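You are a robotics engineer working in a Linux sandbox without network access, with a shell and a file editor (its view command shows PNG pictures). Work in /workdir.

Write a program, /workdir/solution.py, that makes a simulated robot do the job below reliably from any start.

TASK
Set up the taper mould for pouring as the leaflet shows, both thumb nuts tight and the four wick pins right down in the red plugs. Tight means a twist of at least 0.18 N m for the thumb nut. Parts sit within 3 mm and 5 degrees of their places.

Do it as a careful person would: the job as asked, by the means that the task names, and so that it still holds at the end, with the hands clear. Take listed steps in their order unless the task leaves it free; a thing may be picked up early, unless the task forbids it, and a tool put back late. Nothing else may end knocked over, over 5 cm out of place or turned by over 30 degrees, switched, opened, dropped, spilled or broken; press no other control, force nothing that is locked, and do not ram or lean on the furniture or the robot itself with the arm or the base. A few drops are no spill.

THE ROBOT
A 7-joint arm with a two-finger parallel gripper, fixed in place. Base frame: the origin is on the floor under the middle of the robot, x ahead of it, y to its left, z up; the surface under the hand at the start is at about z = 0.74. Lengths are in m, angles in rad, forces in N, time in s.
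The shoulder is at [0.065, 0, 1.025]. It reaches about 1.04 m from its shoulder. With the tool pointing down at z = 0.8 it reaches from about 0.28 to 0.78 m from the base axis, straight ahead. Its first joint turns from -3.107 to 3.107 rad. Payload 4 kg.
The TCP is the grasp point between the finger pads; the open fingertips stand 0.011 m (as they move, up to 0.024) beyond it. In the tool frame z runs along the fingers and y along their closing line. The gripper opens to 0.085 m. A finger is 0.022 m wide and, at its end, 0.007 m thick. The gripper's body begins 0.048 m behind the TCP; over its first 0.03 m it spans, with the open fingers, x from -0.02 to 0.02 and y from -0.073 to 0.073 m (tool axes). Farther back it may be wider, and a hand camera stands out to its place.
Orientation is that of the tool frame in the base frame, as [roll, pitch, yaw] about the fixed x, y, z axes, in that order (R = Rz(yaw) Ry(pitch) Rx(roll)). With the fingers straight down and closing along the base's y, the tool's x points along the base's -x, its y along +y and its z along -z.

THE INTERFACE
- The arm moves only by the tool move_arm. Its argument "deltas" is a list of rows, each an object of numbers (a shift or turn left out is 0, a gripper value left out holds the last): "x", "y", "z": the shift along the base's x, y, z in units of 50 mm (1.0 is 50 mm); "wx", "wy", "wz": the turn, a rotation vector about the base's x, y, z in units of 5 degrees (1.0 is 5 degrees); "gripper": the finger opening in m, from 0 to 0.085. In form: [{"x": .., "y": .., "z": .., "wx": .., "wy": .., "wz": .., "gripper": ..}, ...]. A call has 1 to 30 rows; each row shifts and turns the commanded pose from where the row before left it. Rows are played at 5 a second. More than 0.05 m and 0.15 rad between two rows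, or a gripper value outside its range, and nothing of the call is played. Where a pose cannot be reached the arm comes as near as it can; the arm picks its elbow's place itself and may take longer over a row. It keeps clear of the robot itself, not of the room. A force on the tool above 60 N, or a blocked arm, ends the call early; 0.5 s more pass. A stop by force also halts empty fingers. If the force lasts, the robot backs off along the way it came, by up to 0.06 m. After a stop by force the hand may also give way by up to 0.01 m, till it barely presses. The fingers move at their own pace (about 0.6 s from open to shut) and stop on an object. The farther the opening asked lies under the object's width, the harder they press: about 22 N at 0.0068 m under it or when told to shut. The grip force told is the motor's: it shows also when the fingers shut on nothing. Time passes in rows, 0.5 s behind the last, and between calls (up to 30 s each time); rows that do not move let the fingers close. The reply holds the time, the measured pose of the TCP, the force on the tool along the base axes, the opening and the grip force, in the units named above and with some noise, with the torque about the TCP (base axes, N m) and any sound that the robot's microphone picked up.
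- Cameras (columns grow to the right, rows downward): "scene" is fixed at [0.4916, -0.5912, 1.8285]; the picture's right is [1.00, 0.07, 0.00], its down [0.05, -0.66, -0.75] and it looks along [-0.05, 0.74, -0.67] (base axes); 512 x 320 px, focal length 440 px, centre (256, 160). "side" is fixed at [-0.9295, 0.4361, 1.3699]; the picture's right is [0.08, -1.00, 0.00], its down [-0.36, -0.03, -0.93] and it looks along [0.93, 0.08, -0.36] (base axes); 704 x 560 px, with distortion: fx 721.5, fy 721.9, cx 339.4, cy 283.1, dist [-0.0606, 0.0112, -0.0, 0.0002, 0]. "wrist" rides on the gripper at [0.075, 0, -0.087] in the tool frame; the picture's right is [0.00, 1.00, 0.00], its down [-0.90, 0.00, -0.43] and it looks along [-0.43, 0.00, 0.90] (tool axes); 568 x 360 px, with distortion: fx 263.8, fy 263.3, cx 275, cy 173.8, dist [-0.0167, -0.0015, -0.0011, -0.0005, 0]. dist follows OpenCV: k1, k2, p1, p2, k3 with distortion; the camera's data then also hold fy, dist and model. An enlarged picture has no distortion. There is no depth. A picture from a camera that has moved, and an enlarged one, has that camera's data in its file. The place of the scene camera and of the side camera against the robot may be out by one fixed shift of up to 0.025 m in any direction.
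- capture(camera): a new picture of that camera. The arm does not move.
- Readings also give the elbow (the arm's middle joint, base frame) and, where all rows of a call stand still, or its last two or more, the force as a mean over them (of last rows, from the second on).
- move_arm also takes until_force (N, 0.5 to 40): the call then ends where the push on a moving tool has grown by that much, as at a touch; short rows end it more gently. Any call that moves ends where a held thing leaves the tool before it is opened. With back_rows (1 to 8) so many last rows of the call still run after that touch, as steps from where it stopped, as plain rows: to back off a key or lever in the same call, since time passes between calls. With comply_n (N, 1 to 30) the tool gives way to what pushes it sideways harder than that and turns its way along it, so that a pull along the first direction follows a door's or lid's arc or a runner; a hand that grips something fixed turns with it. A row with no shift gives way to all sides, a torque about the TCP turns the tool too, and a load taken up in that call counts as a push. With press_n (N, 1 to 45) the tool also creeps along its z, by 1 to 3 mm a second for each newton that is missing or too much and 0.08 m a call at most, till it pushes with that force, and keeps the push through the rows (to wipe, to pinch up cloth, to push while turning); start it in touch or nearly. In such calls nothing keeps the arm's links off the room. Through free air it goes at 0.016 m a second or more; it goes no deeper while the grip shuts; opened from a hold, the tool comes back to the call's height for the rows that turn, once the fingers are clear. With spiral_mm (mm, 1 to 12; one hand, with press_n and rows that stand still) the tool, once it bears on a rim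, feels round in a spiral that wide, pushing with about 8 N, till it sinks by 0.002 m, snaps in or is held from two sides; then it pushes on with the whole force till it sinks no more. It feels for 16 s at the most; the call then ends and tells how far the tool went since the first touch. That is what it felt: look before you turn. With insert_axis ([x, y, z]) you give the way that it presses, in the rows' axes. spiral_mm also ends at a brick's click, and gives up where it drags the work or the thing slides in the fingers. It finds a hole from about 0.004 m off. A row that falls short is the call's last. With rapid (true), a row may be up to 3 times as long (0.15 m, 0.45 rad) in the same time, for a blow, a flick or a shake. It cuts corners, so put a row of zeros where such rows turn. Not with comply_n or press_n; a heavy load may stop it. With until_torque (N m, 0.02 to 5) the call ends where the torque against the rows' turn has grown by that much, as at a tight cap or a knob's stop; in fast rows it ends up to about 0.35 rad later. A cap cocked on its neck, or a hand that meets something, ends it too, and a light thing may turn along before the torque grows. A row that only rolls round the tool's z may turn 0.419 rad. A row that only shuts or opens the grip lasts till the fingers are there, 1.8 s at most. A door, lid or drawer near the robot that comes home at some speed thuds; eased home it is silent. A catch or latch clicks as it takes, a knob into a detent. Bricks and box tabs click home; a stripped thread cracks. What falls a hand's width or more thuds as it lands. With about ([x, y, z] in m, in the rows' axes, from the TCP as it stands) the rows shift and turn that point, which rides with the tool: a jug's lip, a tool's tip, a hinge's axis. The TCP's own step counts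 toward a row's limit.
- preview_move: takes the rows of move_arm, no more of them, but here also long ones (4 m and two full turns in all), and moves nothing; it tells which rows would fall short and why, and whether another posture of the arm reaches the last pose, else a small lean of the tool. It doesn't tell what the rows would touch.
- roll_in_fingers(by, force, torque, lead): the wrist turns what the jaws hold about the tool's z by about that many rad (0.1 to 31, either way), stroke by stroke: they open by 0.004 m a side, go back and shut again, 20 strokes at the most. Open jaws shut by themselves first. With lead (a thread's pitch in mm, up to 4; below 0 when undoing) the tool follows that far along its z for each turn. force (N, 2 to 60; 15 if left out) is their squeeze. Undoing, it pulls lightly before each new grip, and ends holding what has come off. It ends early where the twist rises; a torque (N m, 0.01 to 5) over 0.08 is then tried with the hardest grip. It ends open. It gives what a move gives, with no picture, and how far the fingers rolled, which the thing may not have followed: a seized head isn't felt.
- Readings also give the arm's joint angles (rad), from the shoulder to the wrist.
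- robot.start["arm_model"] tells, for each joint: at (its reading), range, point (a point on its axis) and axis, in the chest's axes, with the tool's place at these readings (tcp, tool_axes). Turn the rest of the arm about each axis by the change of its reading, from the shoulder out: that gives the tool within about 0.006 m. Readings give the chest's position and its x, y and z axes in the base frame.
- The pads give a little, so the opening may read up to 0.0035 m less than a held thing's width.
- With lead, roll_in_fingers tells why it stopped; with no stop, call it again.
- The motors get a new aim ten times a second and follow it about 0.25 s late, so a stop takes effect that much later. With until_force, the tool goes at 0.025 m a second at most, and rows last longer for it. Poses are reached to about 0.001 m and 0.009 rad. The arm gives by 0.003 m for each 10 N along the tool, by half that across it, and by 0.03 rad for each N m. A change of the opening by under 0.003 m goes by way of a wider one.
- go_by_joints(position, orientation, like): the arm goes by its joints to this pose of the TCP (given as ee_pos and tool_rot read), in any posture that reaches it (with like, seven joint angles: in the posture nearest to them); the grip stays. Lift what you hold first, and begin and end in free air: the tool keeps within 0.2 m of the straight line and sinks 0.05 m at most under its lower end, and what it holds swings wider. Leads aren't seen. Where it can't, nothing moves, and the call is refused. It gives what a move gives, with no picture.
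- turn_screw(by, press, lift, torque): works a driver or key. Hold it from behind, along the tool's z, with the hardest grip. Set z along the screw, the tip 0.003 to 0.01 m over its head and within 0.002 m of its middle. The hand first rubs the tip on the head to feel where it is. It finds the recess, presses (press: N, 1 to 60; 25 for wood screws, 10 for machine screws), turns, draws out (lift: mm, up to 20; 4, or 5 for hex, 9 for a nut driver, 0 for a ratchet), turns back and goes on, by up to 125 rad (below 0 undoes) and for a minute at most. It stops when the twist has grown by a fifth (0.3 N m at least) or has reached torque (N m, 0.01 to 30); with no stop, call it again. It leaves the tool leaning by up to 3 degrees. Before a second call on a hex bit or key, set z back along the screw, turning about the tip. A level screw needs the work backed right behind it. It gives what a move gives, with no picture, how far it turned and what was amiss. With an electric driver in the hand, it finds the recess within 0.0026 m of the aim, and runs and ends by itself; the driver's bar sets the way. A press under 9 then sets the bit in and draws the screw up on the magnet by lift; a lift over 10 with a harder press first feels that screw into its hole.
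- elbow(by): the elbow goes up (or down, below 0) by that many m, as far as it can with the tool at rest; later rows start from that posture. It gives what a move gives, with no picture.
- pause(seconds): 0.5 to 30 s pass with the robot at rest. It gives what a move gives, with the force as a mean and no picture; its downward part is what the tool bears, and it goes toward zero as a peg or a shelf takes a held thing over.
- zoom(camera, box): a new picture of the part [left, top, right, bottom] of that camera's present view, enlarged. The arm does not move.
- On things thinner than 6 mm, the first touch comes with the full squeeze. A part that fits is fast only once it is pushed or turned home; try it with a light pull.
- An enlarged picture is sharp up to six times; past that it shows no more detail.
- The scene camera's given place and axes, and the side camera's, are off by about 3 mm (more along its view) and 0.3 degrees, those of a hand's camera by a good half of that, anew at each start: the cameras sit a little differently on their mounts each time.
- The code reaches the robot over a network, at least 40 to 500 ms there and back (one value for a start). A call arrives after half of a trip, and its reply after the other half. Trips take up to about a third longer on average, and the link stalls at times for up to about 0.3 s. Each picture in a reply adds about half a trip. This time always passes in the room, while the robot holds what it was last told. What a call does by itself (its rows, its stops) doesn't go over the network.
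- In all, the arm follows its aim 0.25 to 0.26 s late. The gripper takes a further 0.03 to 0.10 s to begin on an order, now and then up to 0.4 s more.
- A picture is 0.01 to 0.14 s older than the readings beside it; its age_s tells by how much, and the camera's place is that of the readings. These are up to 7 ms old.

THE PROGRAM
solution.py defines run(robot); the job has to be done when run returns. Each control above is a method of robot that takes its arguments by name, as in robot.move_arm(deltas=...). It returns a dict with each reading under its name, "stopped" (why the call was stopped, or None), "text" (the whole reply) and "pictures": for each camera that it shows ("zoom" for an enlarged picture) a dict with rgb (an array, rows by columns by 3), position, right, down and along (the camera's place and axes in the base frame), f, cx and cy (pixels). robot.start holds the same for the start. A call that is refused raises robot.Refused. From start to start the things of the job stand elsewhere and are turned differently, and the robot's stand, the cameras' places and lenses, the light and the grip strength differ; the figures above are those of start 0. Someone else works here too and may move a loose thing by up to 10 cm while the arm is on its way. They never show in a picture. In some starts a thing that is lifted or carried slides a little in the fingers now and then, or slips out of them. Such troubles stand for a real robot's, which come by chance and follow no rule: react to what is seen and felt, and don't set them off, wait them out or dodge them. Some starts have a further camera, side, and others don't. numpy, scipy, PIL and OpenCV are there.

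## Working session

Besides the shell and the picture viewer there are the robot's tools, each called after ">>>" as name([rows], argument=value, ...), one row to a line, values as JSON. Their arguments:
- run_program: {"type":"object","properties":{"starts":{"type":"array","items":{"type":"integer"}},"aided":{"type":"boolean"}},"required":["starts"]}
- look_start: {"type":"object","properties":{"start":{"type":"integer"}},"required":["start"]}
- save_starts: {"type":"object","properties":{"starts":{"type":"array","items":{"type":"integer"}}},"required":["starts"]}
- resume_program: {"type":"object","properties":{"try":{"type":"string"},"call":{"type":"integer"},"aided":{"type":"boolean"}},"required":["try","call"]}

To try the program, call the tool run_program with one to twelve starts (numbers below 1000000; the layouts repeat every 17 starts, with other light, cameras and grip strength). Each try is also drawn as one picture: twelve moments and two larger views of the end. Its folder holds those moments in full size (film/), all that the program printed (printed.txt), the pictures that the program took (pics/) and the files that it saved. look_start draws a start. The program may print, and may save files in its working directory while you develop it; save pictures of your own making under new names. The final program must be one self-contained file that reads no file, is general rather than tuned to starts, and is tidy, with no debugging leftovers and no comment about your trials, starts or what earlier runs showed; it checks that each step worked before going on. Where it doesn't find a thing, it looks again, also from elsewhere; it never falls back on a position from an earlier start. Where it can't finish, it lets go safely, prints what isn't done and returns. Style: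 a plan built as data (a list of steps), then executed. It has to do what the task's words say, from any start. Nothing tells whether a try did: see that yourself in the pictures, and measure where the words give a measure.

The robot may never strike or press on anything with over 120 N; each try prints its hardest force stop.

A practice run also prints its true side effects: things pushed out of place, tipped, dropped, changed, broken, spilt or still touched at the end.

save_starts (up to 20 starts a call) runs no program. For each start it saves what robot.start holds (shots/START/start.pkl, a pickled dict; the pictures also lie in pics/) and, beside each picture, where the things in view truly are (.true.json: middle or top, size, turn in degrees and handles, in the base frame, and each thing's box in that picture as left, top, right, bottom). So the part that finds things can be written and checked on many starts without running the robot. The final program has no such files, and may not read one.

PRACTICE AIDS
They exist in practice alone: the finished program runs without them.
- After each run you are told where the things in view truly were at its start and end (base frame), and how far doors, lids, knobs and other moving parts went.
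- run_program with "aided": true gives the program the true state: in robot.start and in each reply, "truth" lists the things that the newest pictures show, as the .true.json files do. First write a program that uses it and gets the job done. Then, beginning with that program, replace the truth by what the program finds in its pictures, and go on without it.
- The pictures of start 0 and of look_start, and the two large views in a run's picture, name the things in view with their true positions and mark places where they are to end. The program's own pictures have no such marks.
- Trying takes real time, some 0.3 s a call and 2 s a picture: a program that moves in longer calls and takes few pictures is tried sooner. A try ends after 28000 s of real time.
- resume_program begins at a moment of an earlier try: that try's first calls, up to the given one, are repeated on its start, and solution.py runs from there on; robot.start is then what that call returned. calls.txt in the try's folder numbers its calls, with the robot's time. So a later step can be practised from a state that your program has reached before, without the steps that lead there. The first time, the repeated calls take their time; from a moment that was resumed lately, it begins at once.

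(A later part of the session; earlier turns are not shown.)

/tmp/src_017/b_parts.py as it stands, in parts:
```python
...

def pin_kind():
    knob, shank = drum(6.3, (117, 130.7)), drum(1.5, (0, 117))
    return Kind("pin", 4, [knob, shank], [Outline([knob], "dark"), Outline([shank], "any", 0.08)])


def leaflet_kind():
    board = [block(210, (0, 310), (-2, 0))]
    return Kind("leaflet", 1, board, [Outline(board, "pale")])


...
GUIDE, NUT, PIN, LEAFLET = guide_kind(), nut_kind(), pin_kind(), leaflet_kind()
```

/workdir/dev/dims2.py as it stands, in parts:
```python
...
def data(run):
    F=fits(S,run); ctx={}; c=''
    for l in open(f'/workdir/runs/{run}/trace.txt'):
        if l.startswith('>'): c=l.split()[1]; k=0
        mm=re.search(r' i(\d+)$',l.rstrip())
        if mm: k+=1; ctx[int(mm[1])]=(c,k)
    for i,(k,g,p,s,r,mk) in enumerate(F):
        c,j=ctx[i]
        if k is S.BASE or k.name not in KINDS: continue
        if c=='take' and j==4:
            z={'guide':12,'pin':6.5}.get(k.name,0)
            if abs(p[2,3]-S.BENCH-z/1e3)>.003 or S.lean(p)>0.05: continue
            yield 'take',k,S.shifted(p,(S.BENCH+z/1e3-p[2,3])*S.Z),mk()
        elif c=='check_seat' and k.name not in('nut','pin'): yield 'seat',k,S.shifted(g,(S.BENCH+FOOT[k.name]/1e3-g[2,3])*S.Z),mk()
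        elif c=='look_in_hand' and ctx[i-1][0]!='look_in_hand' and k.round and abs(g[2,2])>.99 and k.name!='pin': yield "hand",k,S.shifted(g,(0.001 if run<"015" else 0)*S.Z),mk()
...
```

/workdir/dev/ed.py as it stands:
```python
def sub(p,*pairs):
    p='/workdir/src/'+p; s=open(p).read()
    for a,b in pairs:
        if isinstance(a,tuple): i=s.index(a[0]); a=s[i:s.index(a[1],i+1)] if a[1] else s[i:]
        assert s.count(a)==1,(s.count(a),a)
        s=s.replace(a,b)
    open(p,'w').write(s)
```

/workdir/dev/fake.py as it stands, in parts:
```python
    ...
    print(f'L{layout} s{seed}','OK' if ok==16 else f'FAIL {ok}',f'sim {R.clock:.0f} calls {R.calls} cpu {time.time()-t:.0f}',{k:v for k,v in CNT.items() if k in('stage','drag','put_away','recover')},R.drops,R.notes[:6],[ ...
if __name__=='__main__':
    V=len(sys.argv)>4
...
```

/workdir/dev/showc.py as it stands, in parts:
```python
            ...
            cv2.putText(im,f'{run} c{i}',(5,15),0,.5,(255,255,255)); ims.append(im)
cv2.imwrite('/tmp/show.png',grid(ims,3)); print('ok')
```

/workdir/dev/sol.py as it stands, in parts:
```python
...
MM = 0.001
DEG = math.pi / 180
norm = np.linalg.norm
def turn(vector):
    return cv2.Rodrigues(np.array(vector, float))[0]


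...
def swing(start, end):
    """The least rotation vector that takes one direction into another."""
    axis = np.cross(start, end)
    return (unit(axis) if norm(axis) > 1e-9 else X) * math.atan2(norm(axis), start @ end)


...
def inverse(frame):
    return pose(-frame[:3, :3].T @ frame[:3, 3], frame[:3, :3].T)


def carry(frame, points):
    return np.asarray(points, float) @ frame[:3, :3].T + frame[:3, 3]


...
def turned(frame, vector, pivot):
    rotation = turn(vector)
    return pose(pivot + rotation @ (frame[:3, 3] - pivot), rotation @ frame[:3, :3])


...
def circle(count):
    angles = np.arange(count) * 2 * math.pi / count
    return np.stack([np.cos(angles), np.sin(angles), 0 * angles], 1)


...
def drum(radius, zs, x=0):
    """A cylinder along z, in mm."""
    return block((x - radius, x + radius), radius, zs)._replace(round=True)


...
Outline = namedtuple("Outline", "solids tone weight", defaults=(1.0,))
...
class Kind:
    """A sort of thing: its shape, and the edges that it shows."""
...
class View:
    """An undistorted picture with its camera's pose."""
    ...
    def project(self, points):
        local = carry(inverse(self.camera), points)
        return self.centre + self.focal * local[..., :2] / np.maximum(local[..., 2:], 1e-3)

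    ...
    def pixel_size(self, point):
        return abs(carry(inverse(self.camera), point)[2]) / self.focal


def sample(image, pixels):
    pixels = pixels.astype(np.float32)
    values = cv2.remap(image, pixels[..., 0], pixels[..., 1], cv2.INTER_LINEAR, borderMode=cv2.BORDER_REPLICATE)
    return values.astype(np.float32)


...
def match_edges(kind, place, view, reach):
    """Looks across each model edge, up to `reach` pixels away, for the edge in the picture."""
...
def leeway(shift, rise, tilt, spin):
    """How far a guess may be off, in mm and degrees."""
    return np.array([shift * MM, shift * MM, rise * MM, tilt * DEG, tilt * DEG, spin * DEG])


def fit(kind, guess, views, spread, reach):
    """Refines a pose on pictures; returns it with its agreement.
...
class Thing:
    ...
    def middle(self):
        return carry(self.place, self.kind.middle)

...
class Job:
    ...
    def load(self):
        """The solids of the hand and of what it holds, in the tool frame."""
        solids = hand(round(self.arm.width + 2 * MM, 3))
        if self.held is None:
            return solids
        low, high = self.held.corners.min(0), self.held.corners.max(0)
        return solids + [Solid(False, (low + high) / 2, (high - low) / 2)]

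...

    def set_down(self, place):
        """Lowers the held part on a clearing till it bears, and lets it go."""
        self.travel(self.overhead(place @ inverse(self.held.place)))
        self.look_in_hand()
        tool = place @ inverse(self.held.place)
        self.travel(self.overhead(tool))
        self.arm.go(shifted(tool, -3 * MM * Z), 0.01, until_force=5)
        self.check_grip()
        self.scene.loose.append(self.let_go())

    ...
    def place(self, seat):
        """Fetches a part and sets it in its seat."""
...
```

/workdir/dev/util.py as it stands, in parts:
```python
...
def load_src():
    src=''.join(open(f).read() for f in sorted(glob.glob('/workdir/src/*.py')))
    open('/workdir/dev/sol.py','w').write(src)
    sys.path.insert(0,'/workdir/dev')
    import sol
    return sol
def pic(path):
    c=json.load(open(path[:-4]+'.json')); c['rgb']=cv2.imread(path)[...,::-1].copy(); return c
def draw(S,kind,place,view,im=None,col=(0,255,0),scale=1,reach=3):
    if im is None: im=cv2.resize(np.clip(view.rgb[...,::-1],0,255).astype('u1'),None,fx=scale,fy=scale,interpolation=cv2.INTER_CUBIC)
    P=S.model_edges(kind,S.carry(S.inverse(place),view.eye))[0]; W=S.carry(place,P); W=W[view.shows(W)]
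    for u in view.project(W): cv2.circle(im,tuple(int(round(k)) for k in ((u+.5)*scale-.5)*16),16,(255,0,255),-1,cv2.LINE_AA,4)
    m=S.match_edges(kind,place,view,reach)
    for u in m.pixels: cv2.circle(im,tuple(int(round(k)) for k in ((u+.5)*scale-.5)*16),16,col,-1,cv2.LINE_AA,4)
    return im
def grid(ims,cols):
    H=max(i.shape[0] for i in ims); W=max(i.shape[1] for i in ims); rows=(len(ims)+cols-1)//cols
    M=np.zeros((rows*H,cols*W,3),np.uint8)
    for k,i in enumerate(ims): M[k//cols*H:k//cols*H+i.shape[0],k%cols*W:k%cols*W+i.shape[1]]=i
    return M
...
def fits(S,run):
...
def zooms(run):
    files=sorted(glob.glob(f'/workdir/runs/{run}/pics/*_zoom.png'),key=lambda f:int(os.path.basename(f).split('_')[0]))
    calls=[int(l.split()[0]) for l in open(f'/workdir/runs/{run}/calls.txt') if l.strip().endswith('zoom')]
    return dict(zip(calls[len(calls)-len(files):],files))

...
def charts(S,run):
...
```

```bash
cd /workdir && n=$(grep -n "fetch ('pin'" runs/017_start113/trace.txt | head -1 | cut -d: -f1); sed -n "$n,$((n+75))p" runs/017_start113/trace.txt | cut -c1-200; sed -n 1,5p runs/017_start113/calls.txt
```

```text
> fetch ('pin', -23)
> take ('pin', [555.0, 295.0, 868.0], 1) cost 0.0 tilt 1/0 open 31
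   #486 t1420 move[15]  p [ 556.2  295.8  938.7] F [ 0.4  0.4  1.2] w30.2 j3 -0.0 j7 -0.4 
     fit pin pics [488] q0.90 d [ 0.1 -0.0  0.7] rot [ 0.4 -1.8  0.0] foot5.7 err [ 2.1  0.2 -2.0] i134
   #489 t1422 move[2] {'until_force': 6} p [ 555.2  294.5  925.5] F [ 0.3  0.1 -0.2] w30.1 j3 -0.0 j7 -0.4 
     fit pin pics [488, 490] q0.89 d [-0.0  0.0  0.1] rot [ 0.1 -0.4  0.0] foot5.8 err [ 2.5  0.4 -2.0] i135
   #491 t1424 move[6] {'until_force': 6} p [ 553.4  294.0  883.4] F [-0.1 -0.5  0.1] w30.5 j3 -0.0 j7 -0.4 
   #492 t1425 move[2] {'until_force': 6} p [ 553.3  294.0  883.4] F [-0.8 -0.2 -0.3] w30.5 j3 -0.0 j7 -0.4 
   #493 t1426 move[2] {'until_force': 6} p [ 553.7  295.0  881.9] F [-0.1 -0.5 -0.2] w30.5 j3 -0.0 j7 -0.4 
   #494 t1427 move[2] {'until_force': 6} p [ 554.1  293.5  881.5] F [ 0.0 -1.3  0.5] w30.5 j3 -0.0 j7 -0.4 
   #495 t1428 move[2] {'until_force': 6} p [ 553.9  294.5  880.8] F [-0.4  0.7 -0.4] w29.7 j3 -0.0 j7 -0.4 
   #496 t1430 move[2]  p [ 554.1  294.1  881.2] F [ 0.0  0.6 -0.2] w12.8 j3 -0.0 j7 -0.4 
   #497 t1432 move[5] {'until_force': 20} p [ 554.0  294.8  931.6] F [-0.4 -0.2 -0.6] w12.8 j3 -0.0 j7 -0.4 
> approach ('pin', -23)
   #498 t1438 move[23]  p [  201.9   487.7  1052.0] F [ 0.4  0.0  0.8] w12.8 j3 -0.4 j7 -0.1 
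> check_mould
     fit head pics [499] q0.85 d [-0.3 -0.0 -0.0] rot [-0.0 -0.0 -0.1] foot110.0 err [-0.5 -0.4 -1.0] i136
> look_in_hand
     fit pin pics [500] q0.93 d [-0.3  0.0  0.7] rot [ 0.0  0.2  0.0] foot175.6 err [-0.2  1.9 -3.0] i137
   #501 t1440 move[6]  p [  199.8   488.6  1052.0] F [ 0.7 -0.9 -0.1] w12.8 j3 -0.4 j7 -0.1 
   #502 t1442 move[3] {'until_force': 6} p [  199.0   488.0  1022.2] F [ 0.2 -0.7 -1.3] w12.8 j3 -0.4 j7 -0.1 
> set_in ('pin', -23)
> look_in_hand
     fit pin pics [503] q0.88 d [-0.7  0.0  0.8] rot [-0.2 -0.1 -0.0] foot145.0 err [-0.1  1.3 -3.6] i138
> hole_for ('pin', -23)
     fit guide pics [504] q1.00 d [-0.8  0.2  0.0] rot [-0.0  0.0 -0.0] foot134.0 err [-0.1 -0.2 -1.0] i139
   #505 t1443 move[2] {'until_force': 6} p [  199.8   489.9  1022.1] F [-1.0 -0.1  0.2] w12.8 j3 -0.4 j7 -0.1 
   #506 t1444 move[2] {'until_force': 6} p [  199.3   489.2  1021.8] F [ 0.4 -1.0 -0.6] w12.8 j3 -0.4 j7 -0.1 
   #507 t1451 move[30] {'until_force': 5} p [ 199.1  489.9  950.7] F [ 1.6 -2.2  0.4] w12.8 j3 -0.3 j7 -0.2 
   #508 t1455 move[17] {'until_force': 5} p [ 199.5  489.4  910.5] F [-0.9 -3.0  0.9] w12.8 j3 -0.3 j7 -0.2 
> let_go
   #509 t1456 move[2]  p [ 200.2  490.4  910.1] F [ 0.4  0.3  0.6] w21.1 j3 -0.3 j7 -0.2 
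   #510 t1458 move[5] {'until_force': 20} p [ 200.0  489.4  956.4] F [-0.5 -0.3  0.1] w21.1 j3 -0.3 j7 -0.2 
> check_seat ('pin', -23)
     fit pin pics [511] q0.92 d [-0.9  0.9  1.4] rot [ 0.5  0.3  0.0] foot26.5 err [-1.1  1.1 -1.2] i140
   #512 t1461 move[6]  p [ 200.3  487.9  947.9] F [ 0.1  0.0 -0.5] w40.2 j3 -0.3 j7 -0.1 
> check_mould
     fit head pics [513] q0.82 d [ 0.1  0.0  0.0] rot [-0.0  0.0 -0.1] foot110.0 err [-0.2 -0.3 -1.0] i141
   #514 t1464 move[6]  p [ 200.2  489.0  948.7] F [ 0.2  0.5  0.0] w40.2 j3 -0.3 j7 -0.1 
   #515 t1465 move[2]  p [ 200.2  489.1  948.6] F [-0.6  0.2 -0.4] w0.4 j3 -0.3 j7 -0.1 
   #516 t1466 move[2] {'until_force': 6} p [ 199.2  488.1  934.3] F [ 0.1 -0.2 -1.4] w0.4 j3 -0.3 j7 -0.2 
   #517 t1467 move[2] {'until_force': 6} p [ 200.2  488.4  934.2] F [-0.1 -0.5  0.6] w0.4 j3 -0.3 j7 -0.2 
   #518 t1470 move[13] {'until_force': 15} p [ 200.0  489.0  921.4] F [ 0.8  0.2  0.3] w0.4 j3 -0.3 j7 -0.2 stopped in row 13: the force on the tool changed by as much as was asked; the commanded pose
   #519 t1473 move[5] {'until_force': 20} p [ 199.3  489.6  964.7] F [-0.5 -0.4 -0.5] w0.4 j3 -0.3 j7 -0.1 
   #520 t1474 move[2]  p [ 199.6  489.4  963.6] F [ 0.3  0.5  0.2] w39.9 j3 -0.3 j7 -0.1 
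> check_seat ('pin', -23)
     fit pin pics [521] q0.85 d [-0.9  0.3  0.8] rot [ 0.7  0.2  0.0] foot25.8 err [ 0.0  0.7 -1.8] i142
     fit pin pics [521] q0.88 d [-0.6  1.2 -1.1] rot [-0.0  0.8  0.0] foot27.9 err [-0.3  0.8  0.2] i143
!! Setback the pin is not right down
> recover
   #522 t1477 move[5] {'until_force': 20} p [  199.3   490.0  1016.0] F [-0.4 -0.5  0.0] w39.9 j3 -0.4 j7 -0.1 
> inspect
   #523 t1482 move[22]  p [  267.4   451.3  1024.0] F [-0.1  0.3 -0.6] w85.0 j3 0.0 j7 -1.7 
   #525 t1488 move[18]  p [  68.8  430.2  973.4] F [-0.4  0.3  0.0] w85.0 j3 -0.7 j7 -2.3 
   #527 t1492 move[17]  p [ 189.4  533.0  936.3] F [-0.2  0.5 -0.1] w85.0 j3 -0.6 j7 -2.4 
   #529 t1499 move[30]  p [ 244.1  475.7  935.1] F [ 0.4  0.0 -0.4] w85.0 j3 -1.3 j7 0.5 
   #530 t1500 move[3]  p [ 244.1  475.5  936.6] F [-0.1 -0.1 -1.1] w85.0 j3 -1.3 j7 0.5 
     fit base pics [526, 528, 531] q0.93 d [-0.1 -0.1  0.0] rot [-0.0  0.0  0.0] foot0.0 err [-0.4  0.5  0.1] i144
     fit pin pics [526, 528, 531] q0.80 d [-0.6  0.3  0.1] rot [ 0.2 -0.9 -0.0] foot25.1 err [ 1.3 -0.0 -2.5] i145
     fit pin pics [526, 528, 531] q0.80 d [-0.6  0.3 -3.8] rot [ 0.2 -0.8 -0.0] foot25.2 err [ 1.3  0.0 -2.5] i146
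     fit pin pics [526, 528, 531] q0.39 d [-0.8  0.1 -0.6] rot [ 0.3  0.2  0.0] foot32.4 err [ 0.0  0.0  4.8] i147
     fit nut pics [526, 528, 531] q0.94 d [ 0.1 -0.2 -0.6] rot [-0.9  0.9 -0.0] foot141.4 err [165.6 160.2  -1.5] i148
     fit nut pics [526, 528, 531] q0.90 d [ 0.1 -0.1 -0.2] rot [ 0.3 -1.1  0.0] foot141.8 err [ 0.0  0.7 -1.1] i149
> search
   #532 t1506 move[15]  p [ 199.6  488.1  949.9] F [-0.3  0.3  0.4] w40.5 j3 -1.1 j7 -0.5 
> check_mould
     fit head pics [533] q0.82 d [-0.1  0.3  0.0] rot [-0.0  0.0 -0.1] foot110.0 err [-0.5 -0.1 -1.0] i150
   #534 t1509 move[6]  p [ 200.0  488.2  948.6] F [ 0.1  0.8 -0.5] w40.5 j3 -1.1 j7 -0.5 
   #535 t1510 move[2]  p [ 200.0  488.3  948.7] F [ 0.7  1.4  0.1] w0.2 j3 -1.1 j7 -0.5 
   #536 t1512 move[2] {'until_force': 6} p [ 200.2  488.6  933.8] F [ 0.1 -0.3 -0.5] w0.2 j3 -1.1 j7 -0.5 
   #537 t1515 move[13] {'until_force': 15} p [ 200.4  490.1  921.4] F [-0.7 -0.9  1.1] w0.2 j3 -1.1 j7 -0.6 stopped in row 13: the force on the tool changed by as much as was asked; the commanded pose
   #538 t1517 move[5] {'until_force': 20} p [ 199.4  489.6  966.2] F [ 1.2  0.4  0.5] w0.2 j3 -1.1 j7 -0.5 
   #539 t1519 move[2]  p [ 199.4  489.5  966.1] F [ 0.7  0.3 -0.2] w40.4 j3 -1.1 j7 -0.5 
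> check_seat ('pin', -23)
     fit pin pics [540] q0.92 d [-1.2  0.8  1.2] rot [ 0.7  0.1  0.0] foot26.2 err [-0.1  1.0 -1.4] i151
> fetch ('pin', 23)
1 1.2 s move_arm
2 8.3 s move_arm
3 11.3 s move_arm
4 11.3 s zoom
5 11.4 s zoom
```

```bash
cd /workdir && cat > dev/pinset.py <<'E'
import sys,re; sys.path.insert(0,'/workdir/dev')
from util import *
def pinset(S):
    out=[]
    for s in (103,104,105,106,111,113,114,115,118):
        run=f'017_start{s}'; F=fits(S,run); ctx=[]; last=None
        for l in open(f'/workdir/runs/{run}/trace.txt'):
            if l.startswith('>'):
                ctx.append(l.split()[1]); last=None
            m=re.match(r'\s+fit pin pics \[(\d+)\] q(\S+) .*foot(\S+) err (\[.*\])? i(\d+)',l)
            if m and ctx[-1]=='look_in_hand' and last is None:
                last=1; out.append((s,int(m[5]),ctx[-2],float(m[3]),m[4],F[int(m[5])]))
    return out
if __name__=='__main__':
    S=load_src(); D=pinset(S); print(len(D),[sum(d[2]==c for d in D) for c in('check_mould','set_in','hole_for','set_down')])
    ims=[]
    for d in D[::7][:15]:
        k,g,p,s,r,mk=d[5]; v=mk()[-1]; im=draw(S,k,p,v,scale=1); im=cv2.resize(im,None,fx=480/v.size[0],fy=480/v.size[0],interpolation=cv2.INTER_AREA); cv2.putText(im,f'{d[0]} i{d[1]} {d[2]}',(5,15),0,.5,(255,255,255)); ims.append(im)
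    print(v.size,v.focal)
    cv2.imwrite('/tmp/show.png',grid(ims,3))
E
python3 dev/pinset.py
```

```text
250 [62, 63, 99, 25]
[ 568  357] 551.6
```

View /tmp/show.png

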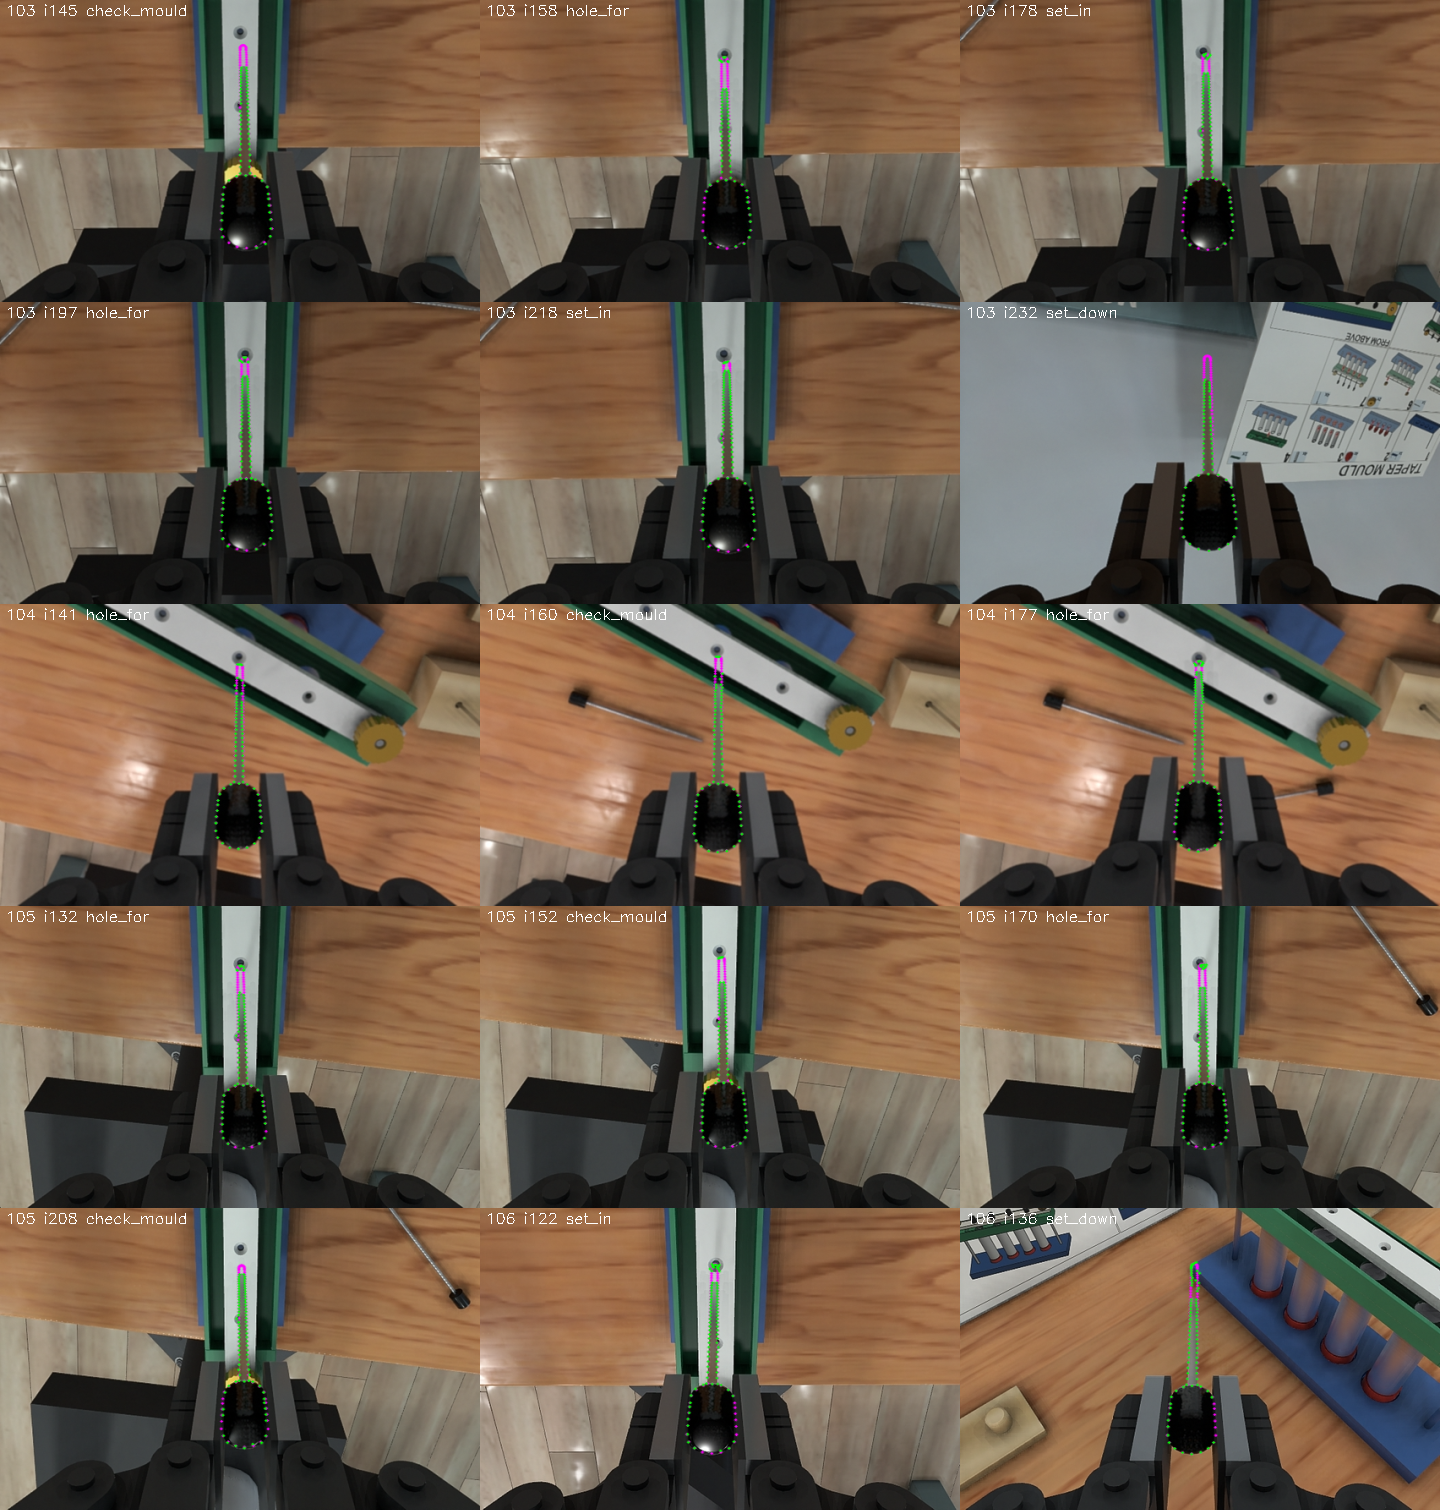

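```bash
cd /workdir && cat > /tmp/t1.py <<'E'
import sys,re; sys.path.insert(0,'/workdir/dev')
from util import *
S=load_src(); ims=[]
for s in (103,104,105,106,111,113,114,115,118):
    run=f'017_start{s}'; F=fits(S,run); idx=[int(m[1]) for m in re.finditer(r'hole_for.*\n\s+fit guide .* i(\d+)',open(f'/workdir/runs/{run}/trace.txt').read())]
    for i in (idx[0],idx[len(idx)//2]):
        k,g,p,sp,r,mk=F[i]; v=mk()[-1]; im=v.rgb[:,104:464,::-1].copy(); cv2.putText(im,f'{s} i{i} f{v.focal:.0f}',(5,15),0,.5,(0,255,255)); ims.append(im)
cv2.imwrite('/tmp/show.png',grid(ims[:16],4))
E
python3 /tmp/t1.py
```

```text
(no output)
```

View /tmp/show.png

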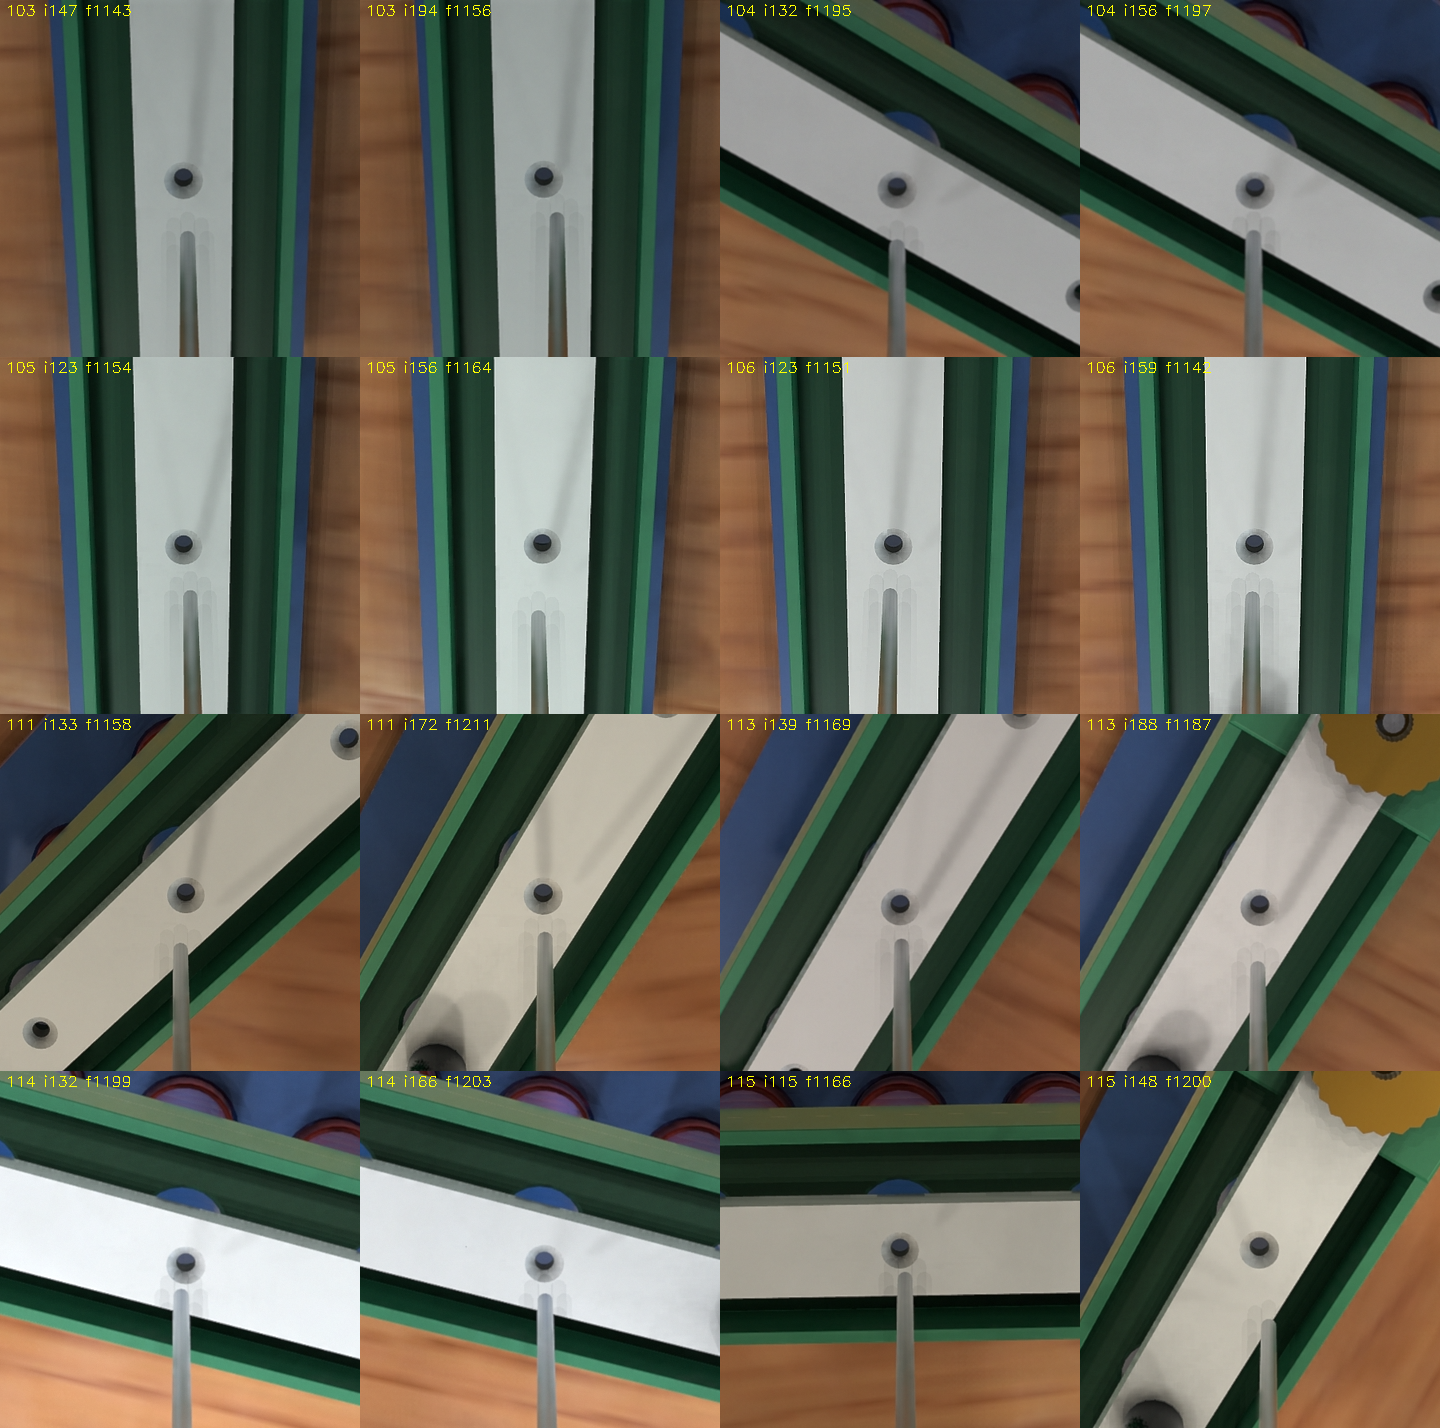

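```bash
cd /workdir && cat > /tmp/t2.py <<'E'
import sys,re; sys.path.insert(0,'/workdir/dev')
from util import *
S=load_src(); ims=[]
for s in (111,104,105):
    C=charts(S,f'017_start{s}'); n=0
    for i,c in enumerate(C):
        if c['name']=='examine' and c['kind'] is S.PIN and c['result'][1]>0.75 and n<1:
            n+=1; p=c['result'][0]
            for v in c['views']()[:4]:
                for z in (0.006,0.122):
                    u=v.project(S.carry(p,[0,0,z])); sc=v.pixel_size(S.carry(p,[0,0,z]))/0.0001
                    M=np.float32([[sc,0,180-sc*u[0]],[0,sc,150-sc*u[1]]]); im=cv2.warpAffine(v.rgb[...,::-1].copy(),M,(360,300),flags=cv2.INTER_CUBIC)
                    for zz in (0,0.005,0.01,0.117,0.1307):
                        q=(v.project(S.carry(p,[0,0,zz]))-u)*sc+(180,150); cv2.circle(im,tuple(int(k) for k in q),2,(255,0,255),-1)
                    cv2.putText(im,f'{s} c{i}',(5,15),0,.5,(0,255,255)); ims.append(im)
cv2.imwrite('/tmp/show.png',grid(ims[:20],4))
E
python3 /tmp/t2.py
```

```text
(no output)
```

View /tmp/show.png

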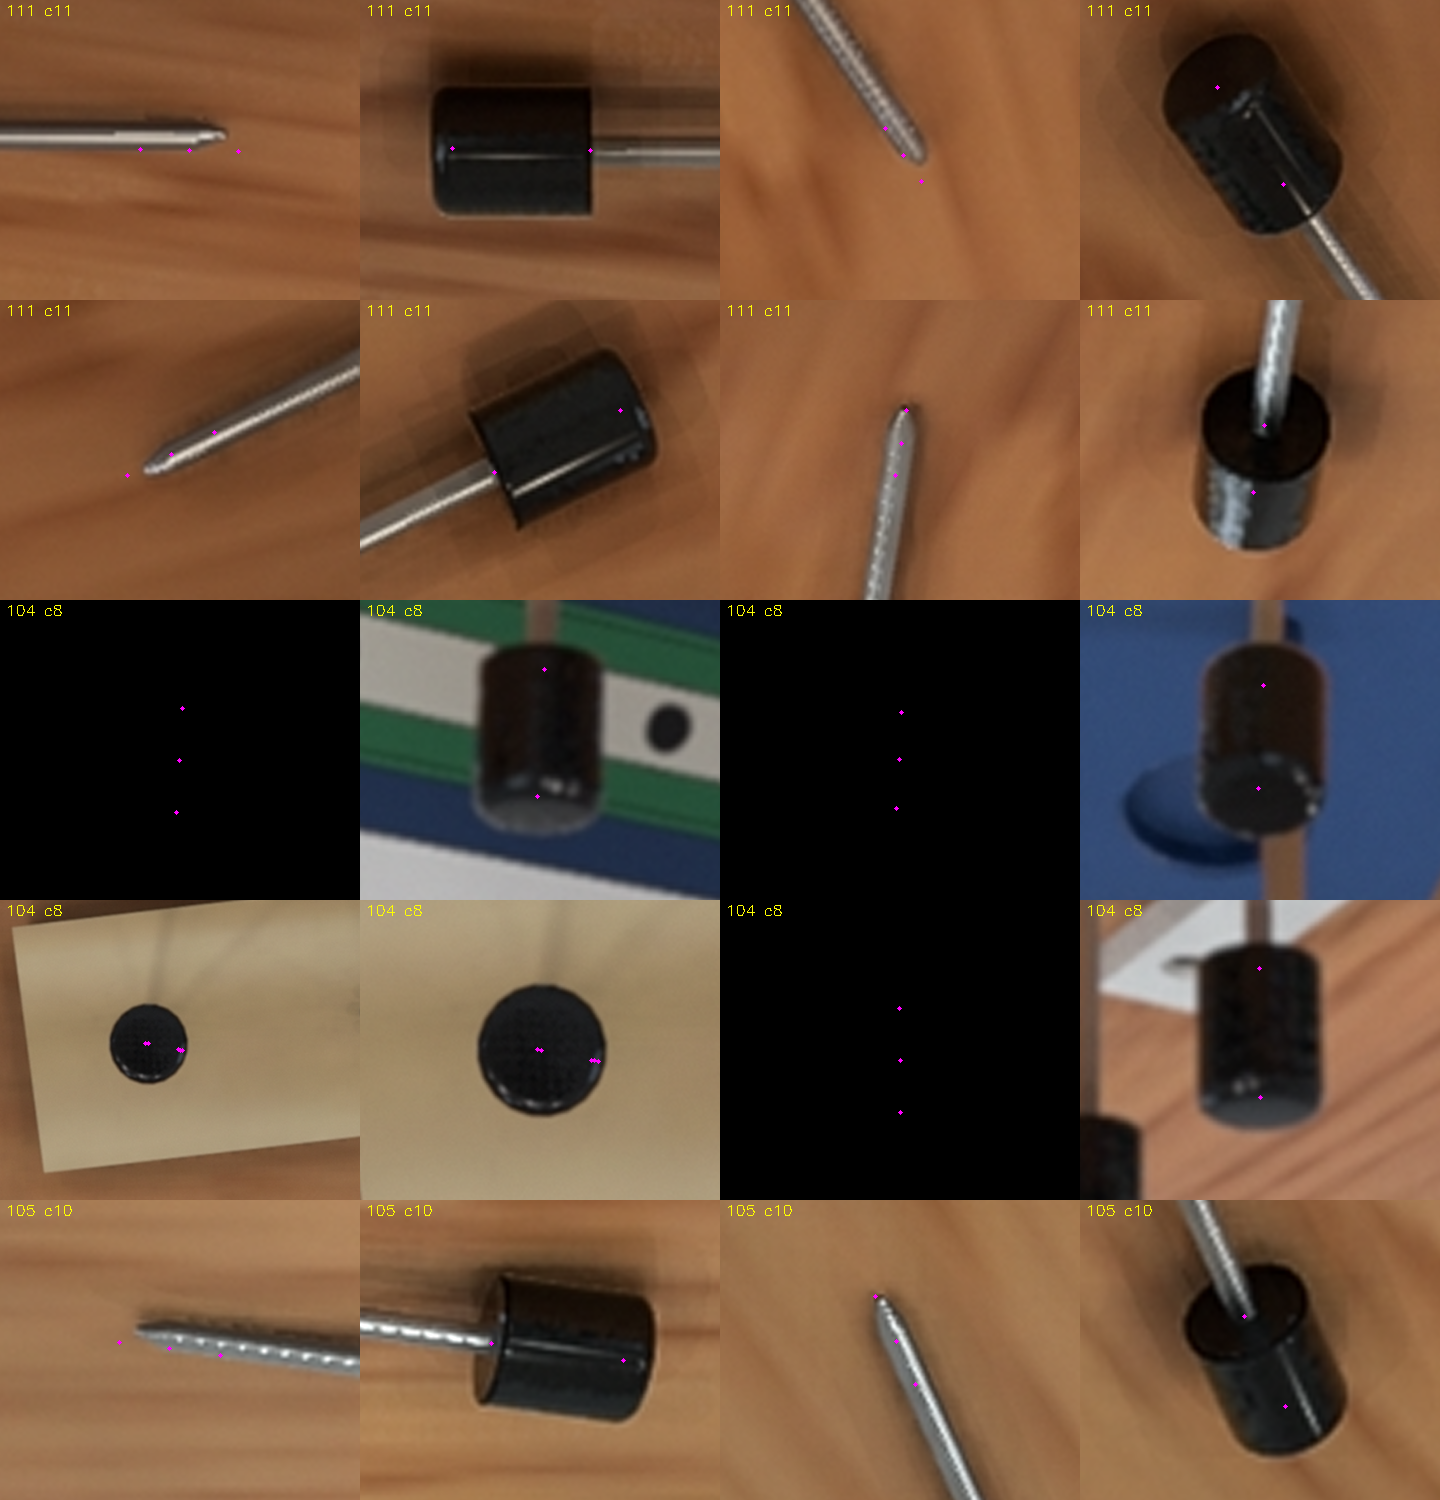

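```bash
cd /workdir && cat > /tmp/t3.py <<'E'
import sys,re; sys.path.insert(0,'/workdir/dev')
from util import *
S=load_src(); from sol import *
sets=[]
for s in (111,104,105,106,114,118):
    C=charts(S,f'017_start{s}'); n=0
    for i,c in enumerate(C):
        if c['name']=='examine' and c['kind'] is S.PIN and c['result'][1]>0.7 and n<2:
            p=c['result'][0]; T=[t for t in c['truth'] if t['name']=='wick pin']
            if not T: continue
            t=min(T,key=lambda t:norm(np.array(t['centre'])-carry(p,[0,0,.0654])))
            if norm(np.array(t['centre'])-carry(p,[0,0,.0654]))<0.006: n+=1; sets.append((s,i,p,c['views'](),t))
print(len(sets))
def kind(r,lo,hi,rr,rh,rs=1.5):
    knob=[drum(r,(lo,hi-rh)),drum(r-rr,(hi-rh-1,hi))]; shank=[drum(rs,(3,lo)),drum(0.8,(0.5,3))]
    return Kind('pin',4,knob+shank,[Outline(knob,'dark'),Outline(shank,'any',0.08)])
import itertools
for par in [(6.3,117,130.7,0.01,.1),(6.4,115,131,0.01,.1),(6.4,115,131,1,1),(6.5,115,131,1,1),(6.5,115,131,1.5,1.2),(6.4,115.5,131,1,1),(6.4,114.5,131,1,1),(6.3,115,131,1,1)]:
    K=kind(*par); Q=[];E=[];R=[];Lz=[]
    for s,i,p,V,t in sets:
        p,q=fit(K,p,V,leeway(3,3,3,3),3*MM); Q.append(q)
        M=[match_edges(K,p,v,3) for v in V]; R.append(np.concatenate([m.offsets[m.weights>0.5]*v.pixel_size(carry(p,K.middle))*1e3 for m,v in zip(M,V)]))
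        E.append((carry(p,[0,0,.0655])-t['centre'])*1e3); Lz.append(E[-1]@p[:3,2])
    R=np.concatenate(R); print(par,'q',np.array(Q),'off %.3f mad %.3f'%(np.median(R),np.median(abs(R))),'axial',np.mean(Lz).round(2),np.mean(E,0),np.std(E,0))
E
python3 /tmp/t3.py
```

```text
11
(6.3, 117, 130.7, 0.01, 0.1) q [ 0.71  0.74  0.68  0.75  0.74  0.79  0.79  0.78  0.80  0.81  0.82] off 0.024 mad 0.237 axial -1.41 [-0.33  0.19 -0.99] [ 0.98  0.96  0.94]
(6.4, 115, 131, 0.01, 0.1) q [ 0.73  0.63  0.60  0.68  0.59  0.66  0.67  0.64  0.60  0.67  0.64] off -0.209 mad 0.284 axial -0.74 [-0.15  0.07 -0.71] [ 0.66  0.49  0.85]
(6.4, 115, 131, 1, 1) q [ 0.88  0.78  0.74  0.79  0.71  0.88  0.88  0.69  0.80  0.77  0.77] off -0.242 mad 0.266 axial -0.28 [-0.07 -0.01 -0.84] [ 0.49  0.34  0.68]
(6.5, 115, 131, 1, 1) q [ 0.76  0.72  0.67  0.75  0.68  0.82  0.84  0.68  0.62  0.73  0.73] off -0.282 mad 0.294 axial -0.29 [-0.06 -0.02 -0.85] [ 0.50  0.33  0.70]
(6.5, 115, 131, 1.5, 1.2) q [ 0.81  0.76  0.72  0.76  0.72  0.80  0.86  0.76  0.64  0.76  0.78] off -0.233 mad 0.250 axial -0.14 [-0.04 -0.01 -0.87] [ 0.51  0.33  0.68]
(6.4, 115.5, 131, 1, 1) q [ 0.88  0.81  0.81  0.83  0.74  0.89  0.89  0.79  0.84  0.80  0.84] off -0.141 mad 0.211 axial -0.41 [-0.13  0.06 -0.91] [ 0.54  0.37  0.63]
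(6.4, 114.5, 131, 1, 1) q [ 0.76  0.67  0.64  0.73  0.64  0.72  0.70  0.64  0.72  0.70  0.67] off -0.236 mad 0.258 axial -0.31 [-0.12  0.00 -0.75] [ 0.51  0.31  0.73]
(6.3, 115, 131, 1, 1) q [ 0.91  0.84  0.81  0.82  0.77  0.91  0.91  0.80  0.83  0.80  0.82] off -0.189 mad 0.239 axial -0.26 [-0.09  0.00 -0.84] [ 0.48  0.35  0.63]
```

```bash
cd /workdir && python3 - <<'E'
s=open('/tmp/t3.py').read()
i=s.index('for par in'); j=s.index(':\n',i)
s=s[:i]+"for par in [(6.3,115.5,131,1,1),(6.2,115.5,131,1,1),(6.2,115.3,130.7,1,1),(6.3,115.3,130.7,1,1),(6.25,115.3,130.7,.8,.8),(6.25,115.3,130.7,1.2,1.2),(6.25,115.5,130.7,1.2,1.2),(6.25,115.7,130.7,1,1),(6.25,115.5,130.7,1.2,1.2,1.4),(6.25,115.5,130.7,1.2,1.2,1.3)]"+s[j:]
open('/tmp/t3.py','w').write(s)
E
python3 /tmp/t3.py
```

```text
11
(6.3, 115.5, 131, 1, 1) q [ 0.91  0.85  0.85  0.86  0.78  0.91  0.90  0.84  0.87  0.83  0.88] off -0.085 mad 0.197 axial -0.39 [-0.15  0.06 -0.89] [ 0.52  0.38  0.62]
(6.2, 115.5, 131, 1, 1) q [ 0.91  0.88  0.87  0.86  0.80  0.91  0.90  0.88  0.86  0.84  0.90] off -0.034 mad 0.186 axial -0.37 [-0.16  0.07 -0.85] [ 0.52  0.38  0.63]
(6.2, 115.3, 130.7, 1, 1) q [ 0.91  0.88  0.87  0.87  0.81  0.90  0.89  0.89  0.86  0.86  0.90] off -0.009 mad 0.193 axial -0.11 [-0.12  0.04 -0.76] [ 0.50  0.37  0.63]
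(6.3, 115.3, 130.7, 1, 1) q [ 0.90  0.86  0.85  0.86  0.79  0.91  0.89  0.84  0.87  0.86  0.89] off -0.064 mad 0.206 axial -0.15 [-0.12  0.04 -0.81] [ 0.50  0.36  0.63]
(6.25, 115.3, 130.7, 0.8, 0.8) q [ 0.93  0.87  0.86  0.86  0.80  0.91  0.90  0.85  0.87  0.86  0.93] off -0.071 mad 0.199 axial -0.2 [-0.13  0.04 -0.81] [ 0.50  0.35  0.63]
(6.25, 115.3, 130.7, 1.2, 1.2) q [ 0.91  0.87  0.85  0.87  0.80  0.89  0.88  0.88  0.87  0.86  0.90] off -0.004 mad 0.194 axial -0.06 [-0.12  0.03 -0.76] [ 0.50  0.37  0.63]
(6.25, 115.5, 130.7, 1.2, 1.2) q [ 0.91  0.87  0.86  0.88  0.79  0.88  0.88  0.88  0.87  0.86  0.88] off 0.035 mad 0.214 axial -0.16 [-0.13  0.04 -0.74] [ 0.51  0.37  0.65]
(6.25, 115.7, 130.7, 1, 1) q [ 0.89  0.87  0.82  0.88  0.79  0.88  0.86  0.88  0.87  0.83  0.86] off 0.043 mad 0.222 axial -0.34 [-0.16  0.06 -0.75] [ 0.53  0.38  0.69]
(6.25, 115.5, 130.7, 1.2, 1.2, 1.4) q [ 0.91  0.88  0.85  0.88  0.80  0.89  0.89  0.88  0.87  0.88  0.90] off 0.031 mad 0.215 axial -0.16 [-0.13  0.05 -0.69] [ 0.53  0.38  0.62]
(6.25, 115.5, 130.7, 1.2, 1.2, 1.3) q [ 0.91  0.88  0.84  0.89  0.80  0.89  0.89  0.88  0.88  0.89  0.90] off 0.034 mad 0.216 axial -0.16 [-0.13  0.05 -0.68] [ 0.54  0.38  0.60]
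```

```bash
cd /workdir/dev && python3 - <<'E'
from ed import sub
sub('b_parts.py',(('def pin_kind','def leaflet_kind'),'''def pin_kind():
    knob, shank = [drum(6.25, (115.3, 129.7)), drum(5.3, (129, 130.7))], [drum(1.45, (3, 115.3)), drum(0.7, (0, 3))]
    return Kind("pin", 4, knob + shank, [Outline(knob, "dark"), Outline(shank, "any", 0.08)])


'''))
E
cat > /tmp/t4.py <<'E'
import sys,re; sys.path.insert(0,'/workdir/dev')
from util import *
S=load_src(); from sol import *
from pinset import pinset
D=pinset(S)
def to_tip(place,view):
    knob=carry(place,PIN.middle); L=PIN.middle[2]; down=-place[:3,2]*L
    swings=np.arange(-15,15,0.15)*DEG; asides=np.arange(-5,5.1,0.25)*MM
    tips=knob+np.stack([turn(a*Y)@down for a in swings])[None]+asides[:,None,None]*Y
    left,right,*mid=(sample(view.log,view.project(tips+o*MM*Y)) for o in (-2.6,2.6,-0.8,0,0.8))
    mid=np.array(mid)
    ridge=np.minimum(norm(mid-left,axis=-1),norm(mid-right,axis=-1)).mean(0)
    plain=norm(left-right,axis=-1)<0.3
    score=np.cumsum(plain*(np.minimum(ridge,0.3)-0.15),axis=1)
    j=score.max(0).argmax(); 
    w=(np.minimum(ridge,1)*plain)[:,max(0,j-50):j].sum(1); i=w.argmax()
    return turned(place,swing(down,tips[i,j]-knob),knob),score[i,j],j
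ims=[];R=[]
for s,i,ctx,foot,err,(k,g,p,sp,r,mk) in D:
    if ctx=='set_down' or not err: continue
    V=mk(); e=np.array([float(x) for x in err[1:-1].split()])*MM
    v=V[0]; P=zooms(f'017_start{s}')
    # tool orientation from the raw camera
    fitsraw=pickle.load(open(f'/workdir/runs/017_start{s}/fits.pkl','rb'))[i]; raw=View(pic(P[fitsraw[5][0][0]]))
    tool=raw.camera@inverse(v.camera)
    true=carry(p,[0,0,.06535])-tool[:3,:3].T@e+tool[:3,:3].T@(-MM*Z)
    spread=np.array([3*MM,0.5*MM,3*MM,1*DEG,4*DEG,1*DEG])
    p1,q=fit(PIN,g,V,spread,4*MM); p2,sc,j=to_tip(p1,v)
    p3,q3=fit(PIN,p2,V,spread*[1,1,1,.01,.01,.01],2*MM); p4,sc,j=to_tip(p3,v)
    R.append([*(carry(p,[0,0,.06535])-true),*(carry(p1,[0,0,.06535])-true),*(carry(p2,[0,0,.06535])-true),*(carry(p4,[0,0,.06535])-true)])
    u=v.project(p4[:3,3]); M=np.float32([[2,0,60-2*u[0]],[0,2,60-2*u[1]]]); im=cv2.warpAffine(v.rgb[...,::-1].copy(),M,(120,140),flags=cv2.INTER_CUBIC)
    cv2.circle(im,(60,60),1,(0,0,255),-1); cv2.putText(im,f'{s} {i} {sc:.0f}',(2,12),0,.4,(0,255,255)); ims.append(im)
R=np.array(R)*1e3; print(len(R)); print(np.median(R,0)); print(R.std(0)); print(np.median(abs(R-np.median(R,0)),0)*1.5)
cv2.imwrite('/tmp/show.png',grid(ims[::2],12))
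E
python3 /tmp/t4.py
```

```text
225
[ 3.60 -0.06  2.97  2.44 -0.05  2.33 -0.84 -0.02  2.24 -0.40 -0.04  2.10]
[ 1.65  0.50  1.32  1.76  0.50  1.29  4.20  0.84  2.73  5.03  1.01  3.96]
[ 1.57  0.54  1.36  1.95  0.55  1.36  2.70  0.71  1.30  3.16  0.75  1.46]
```

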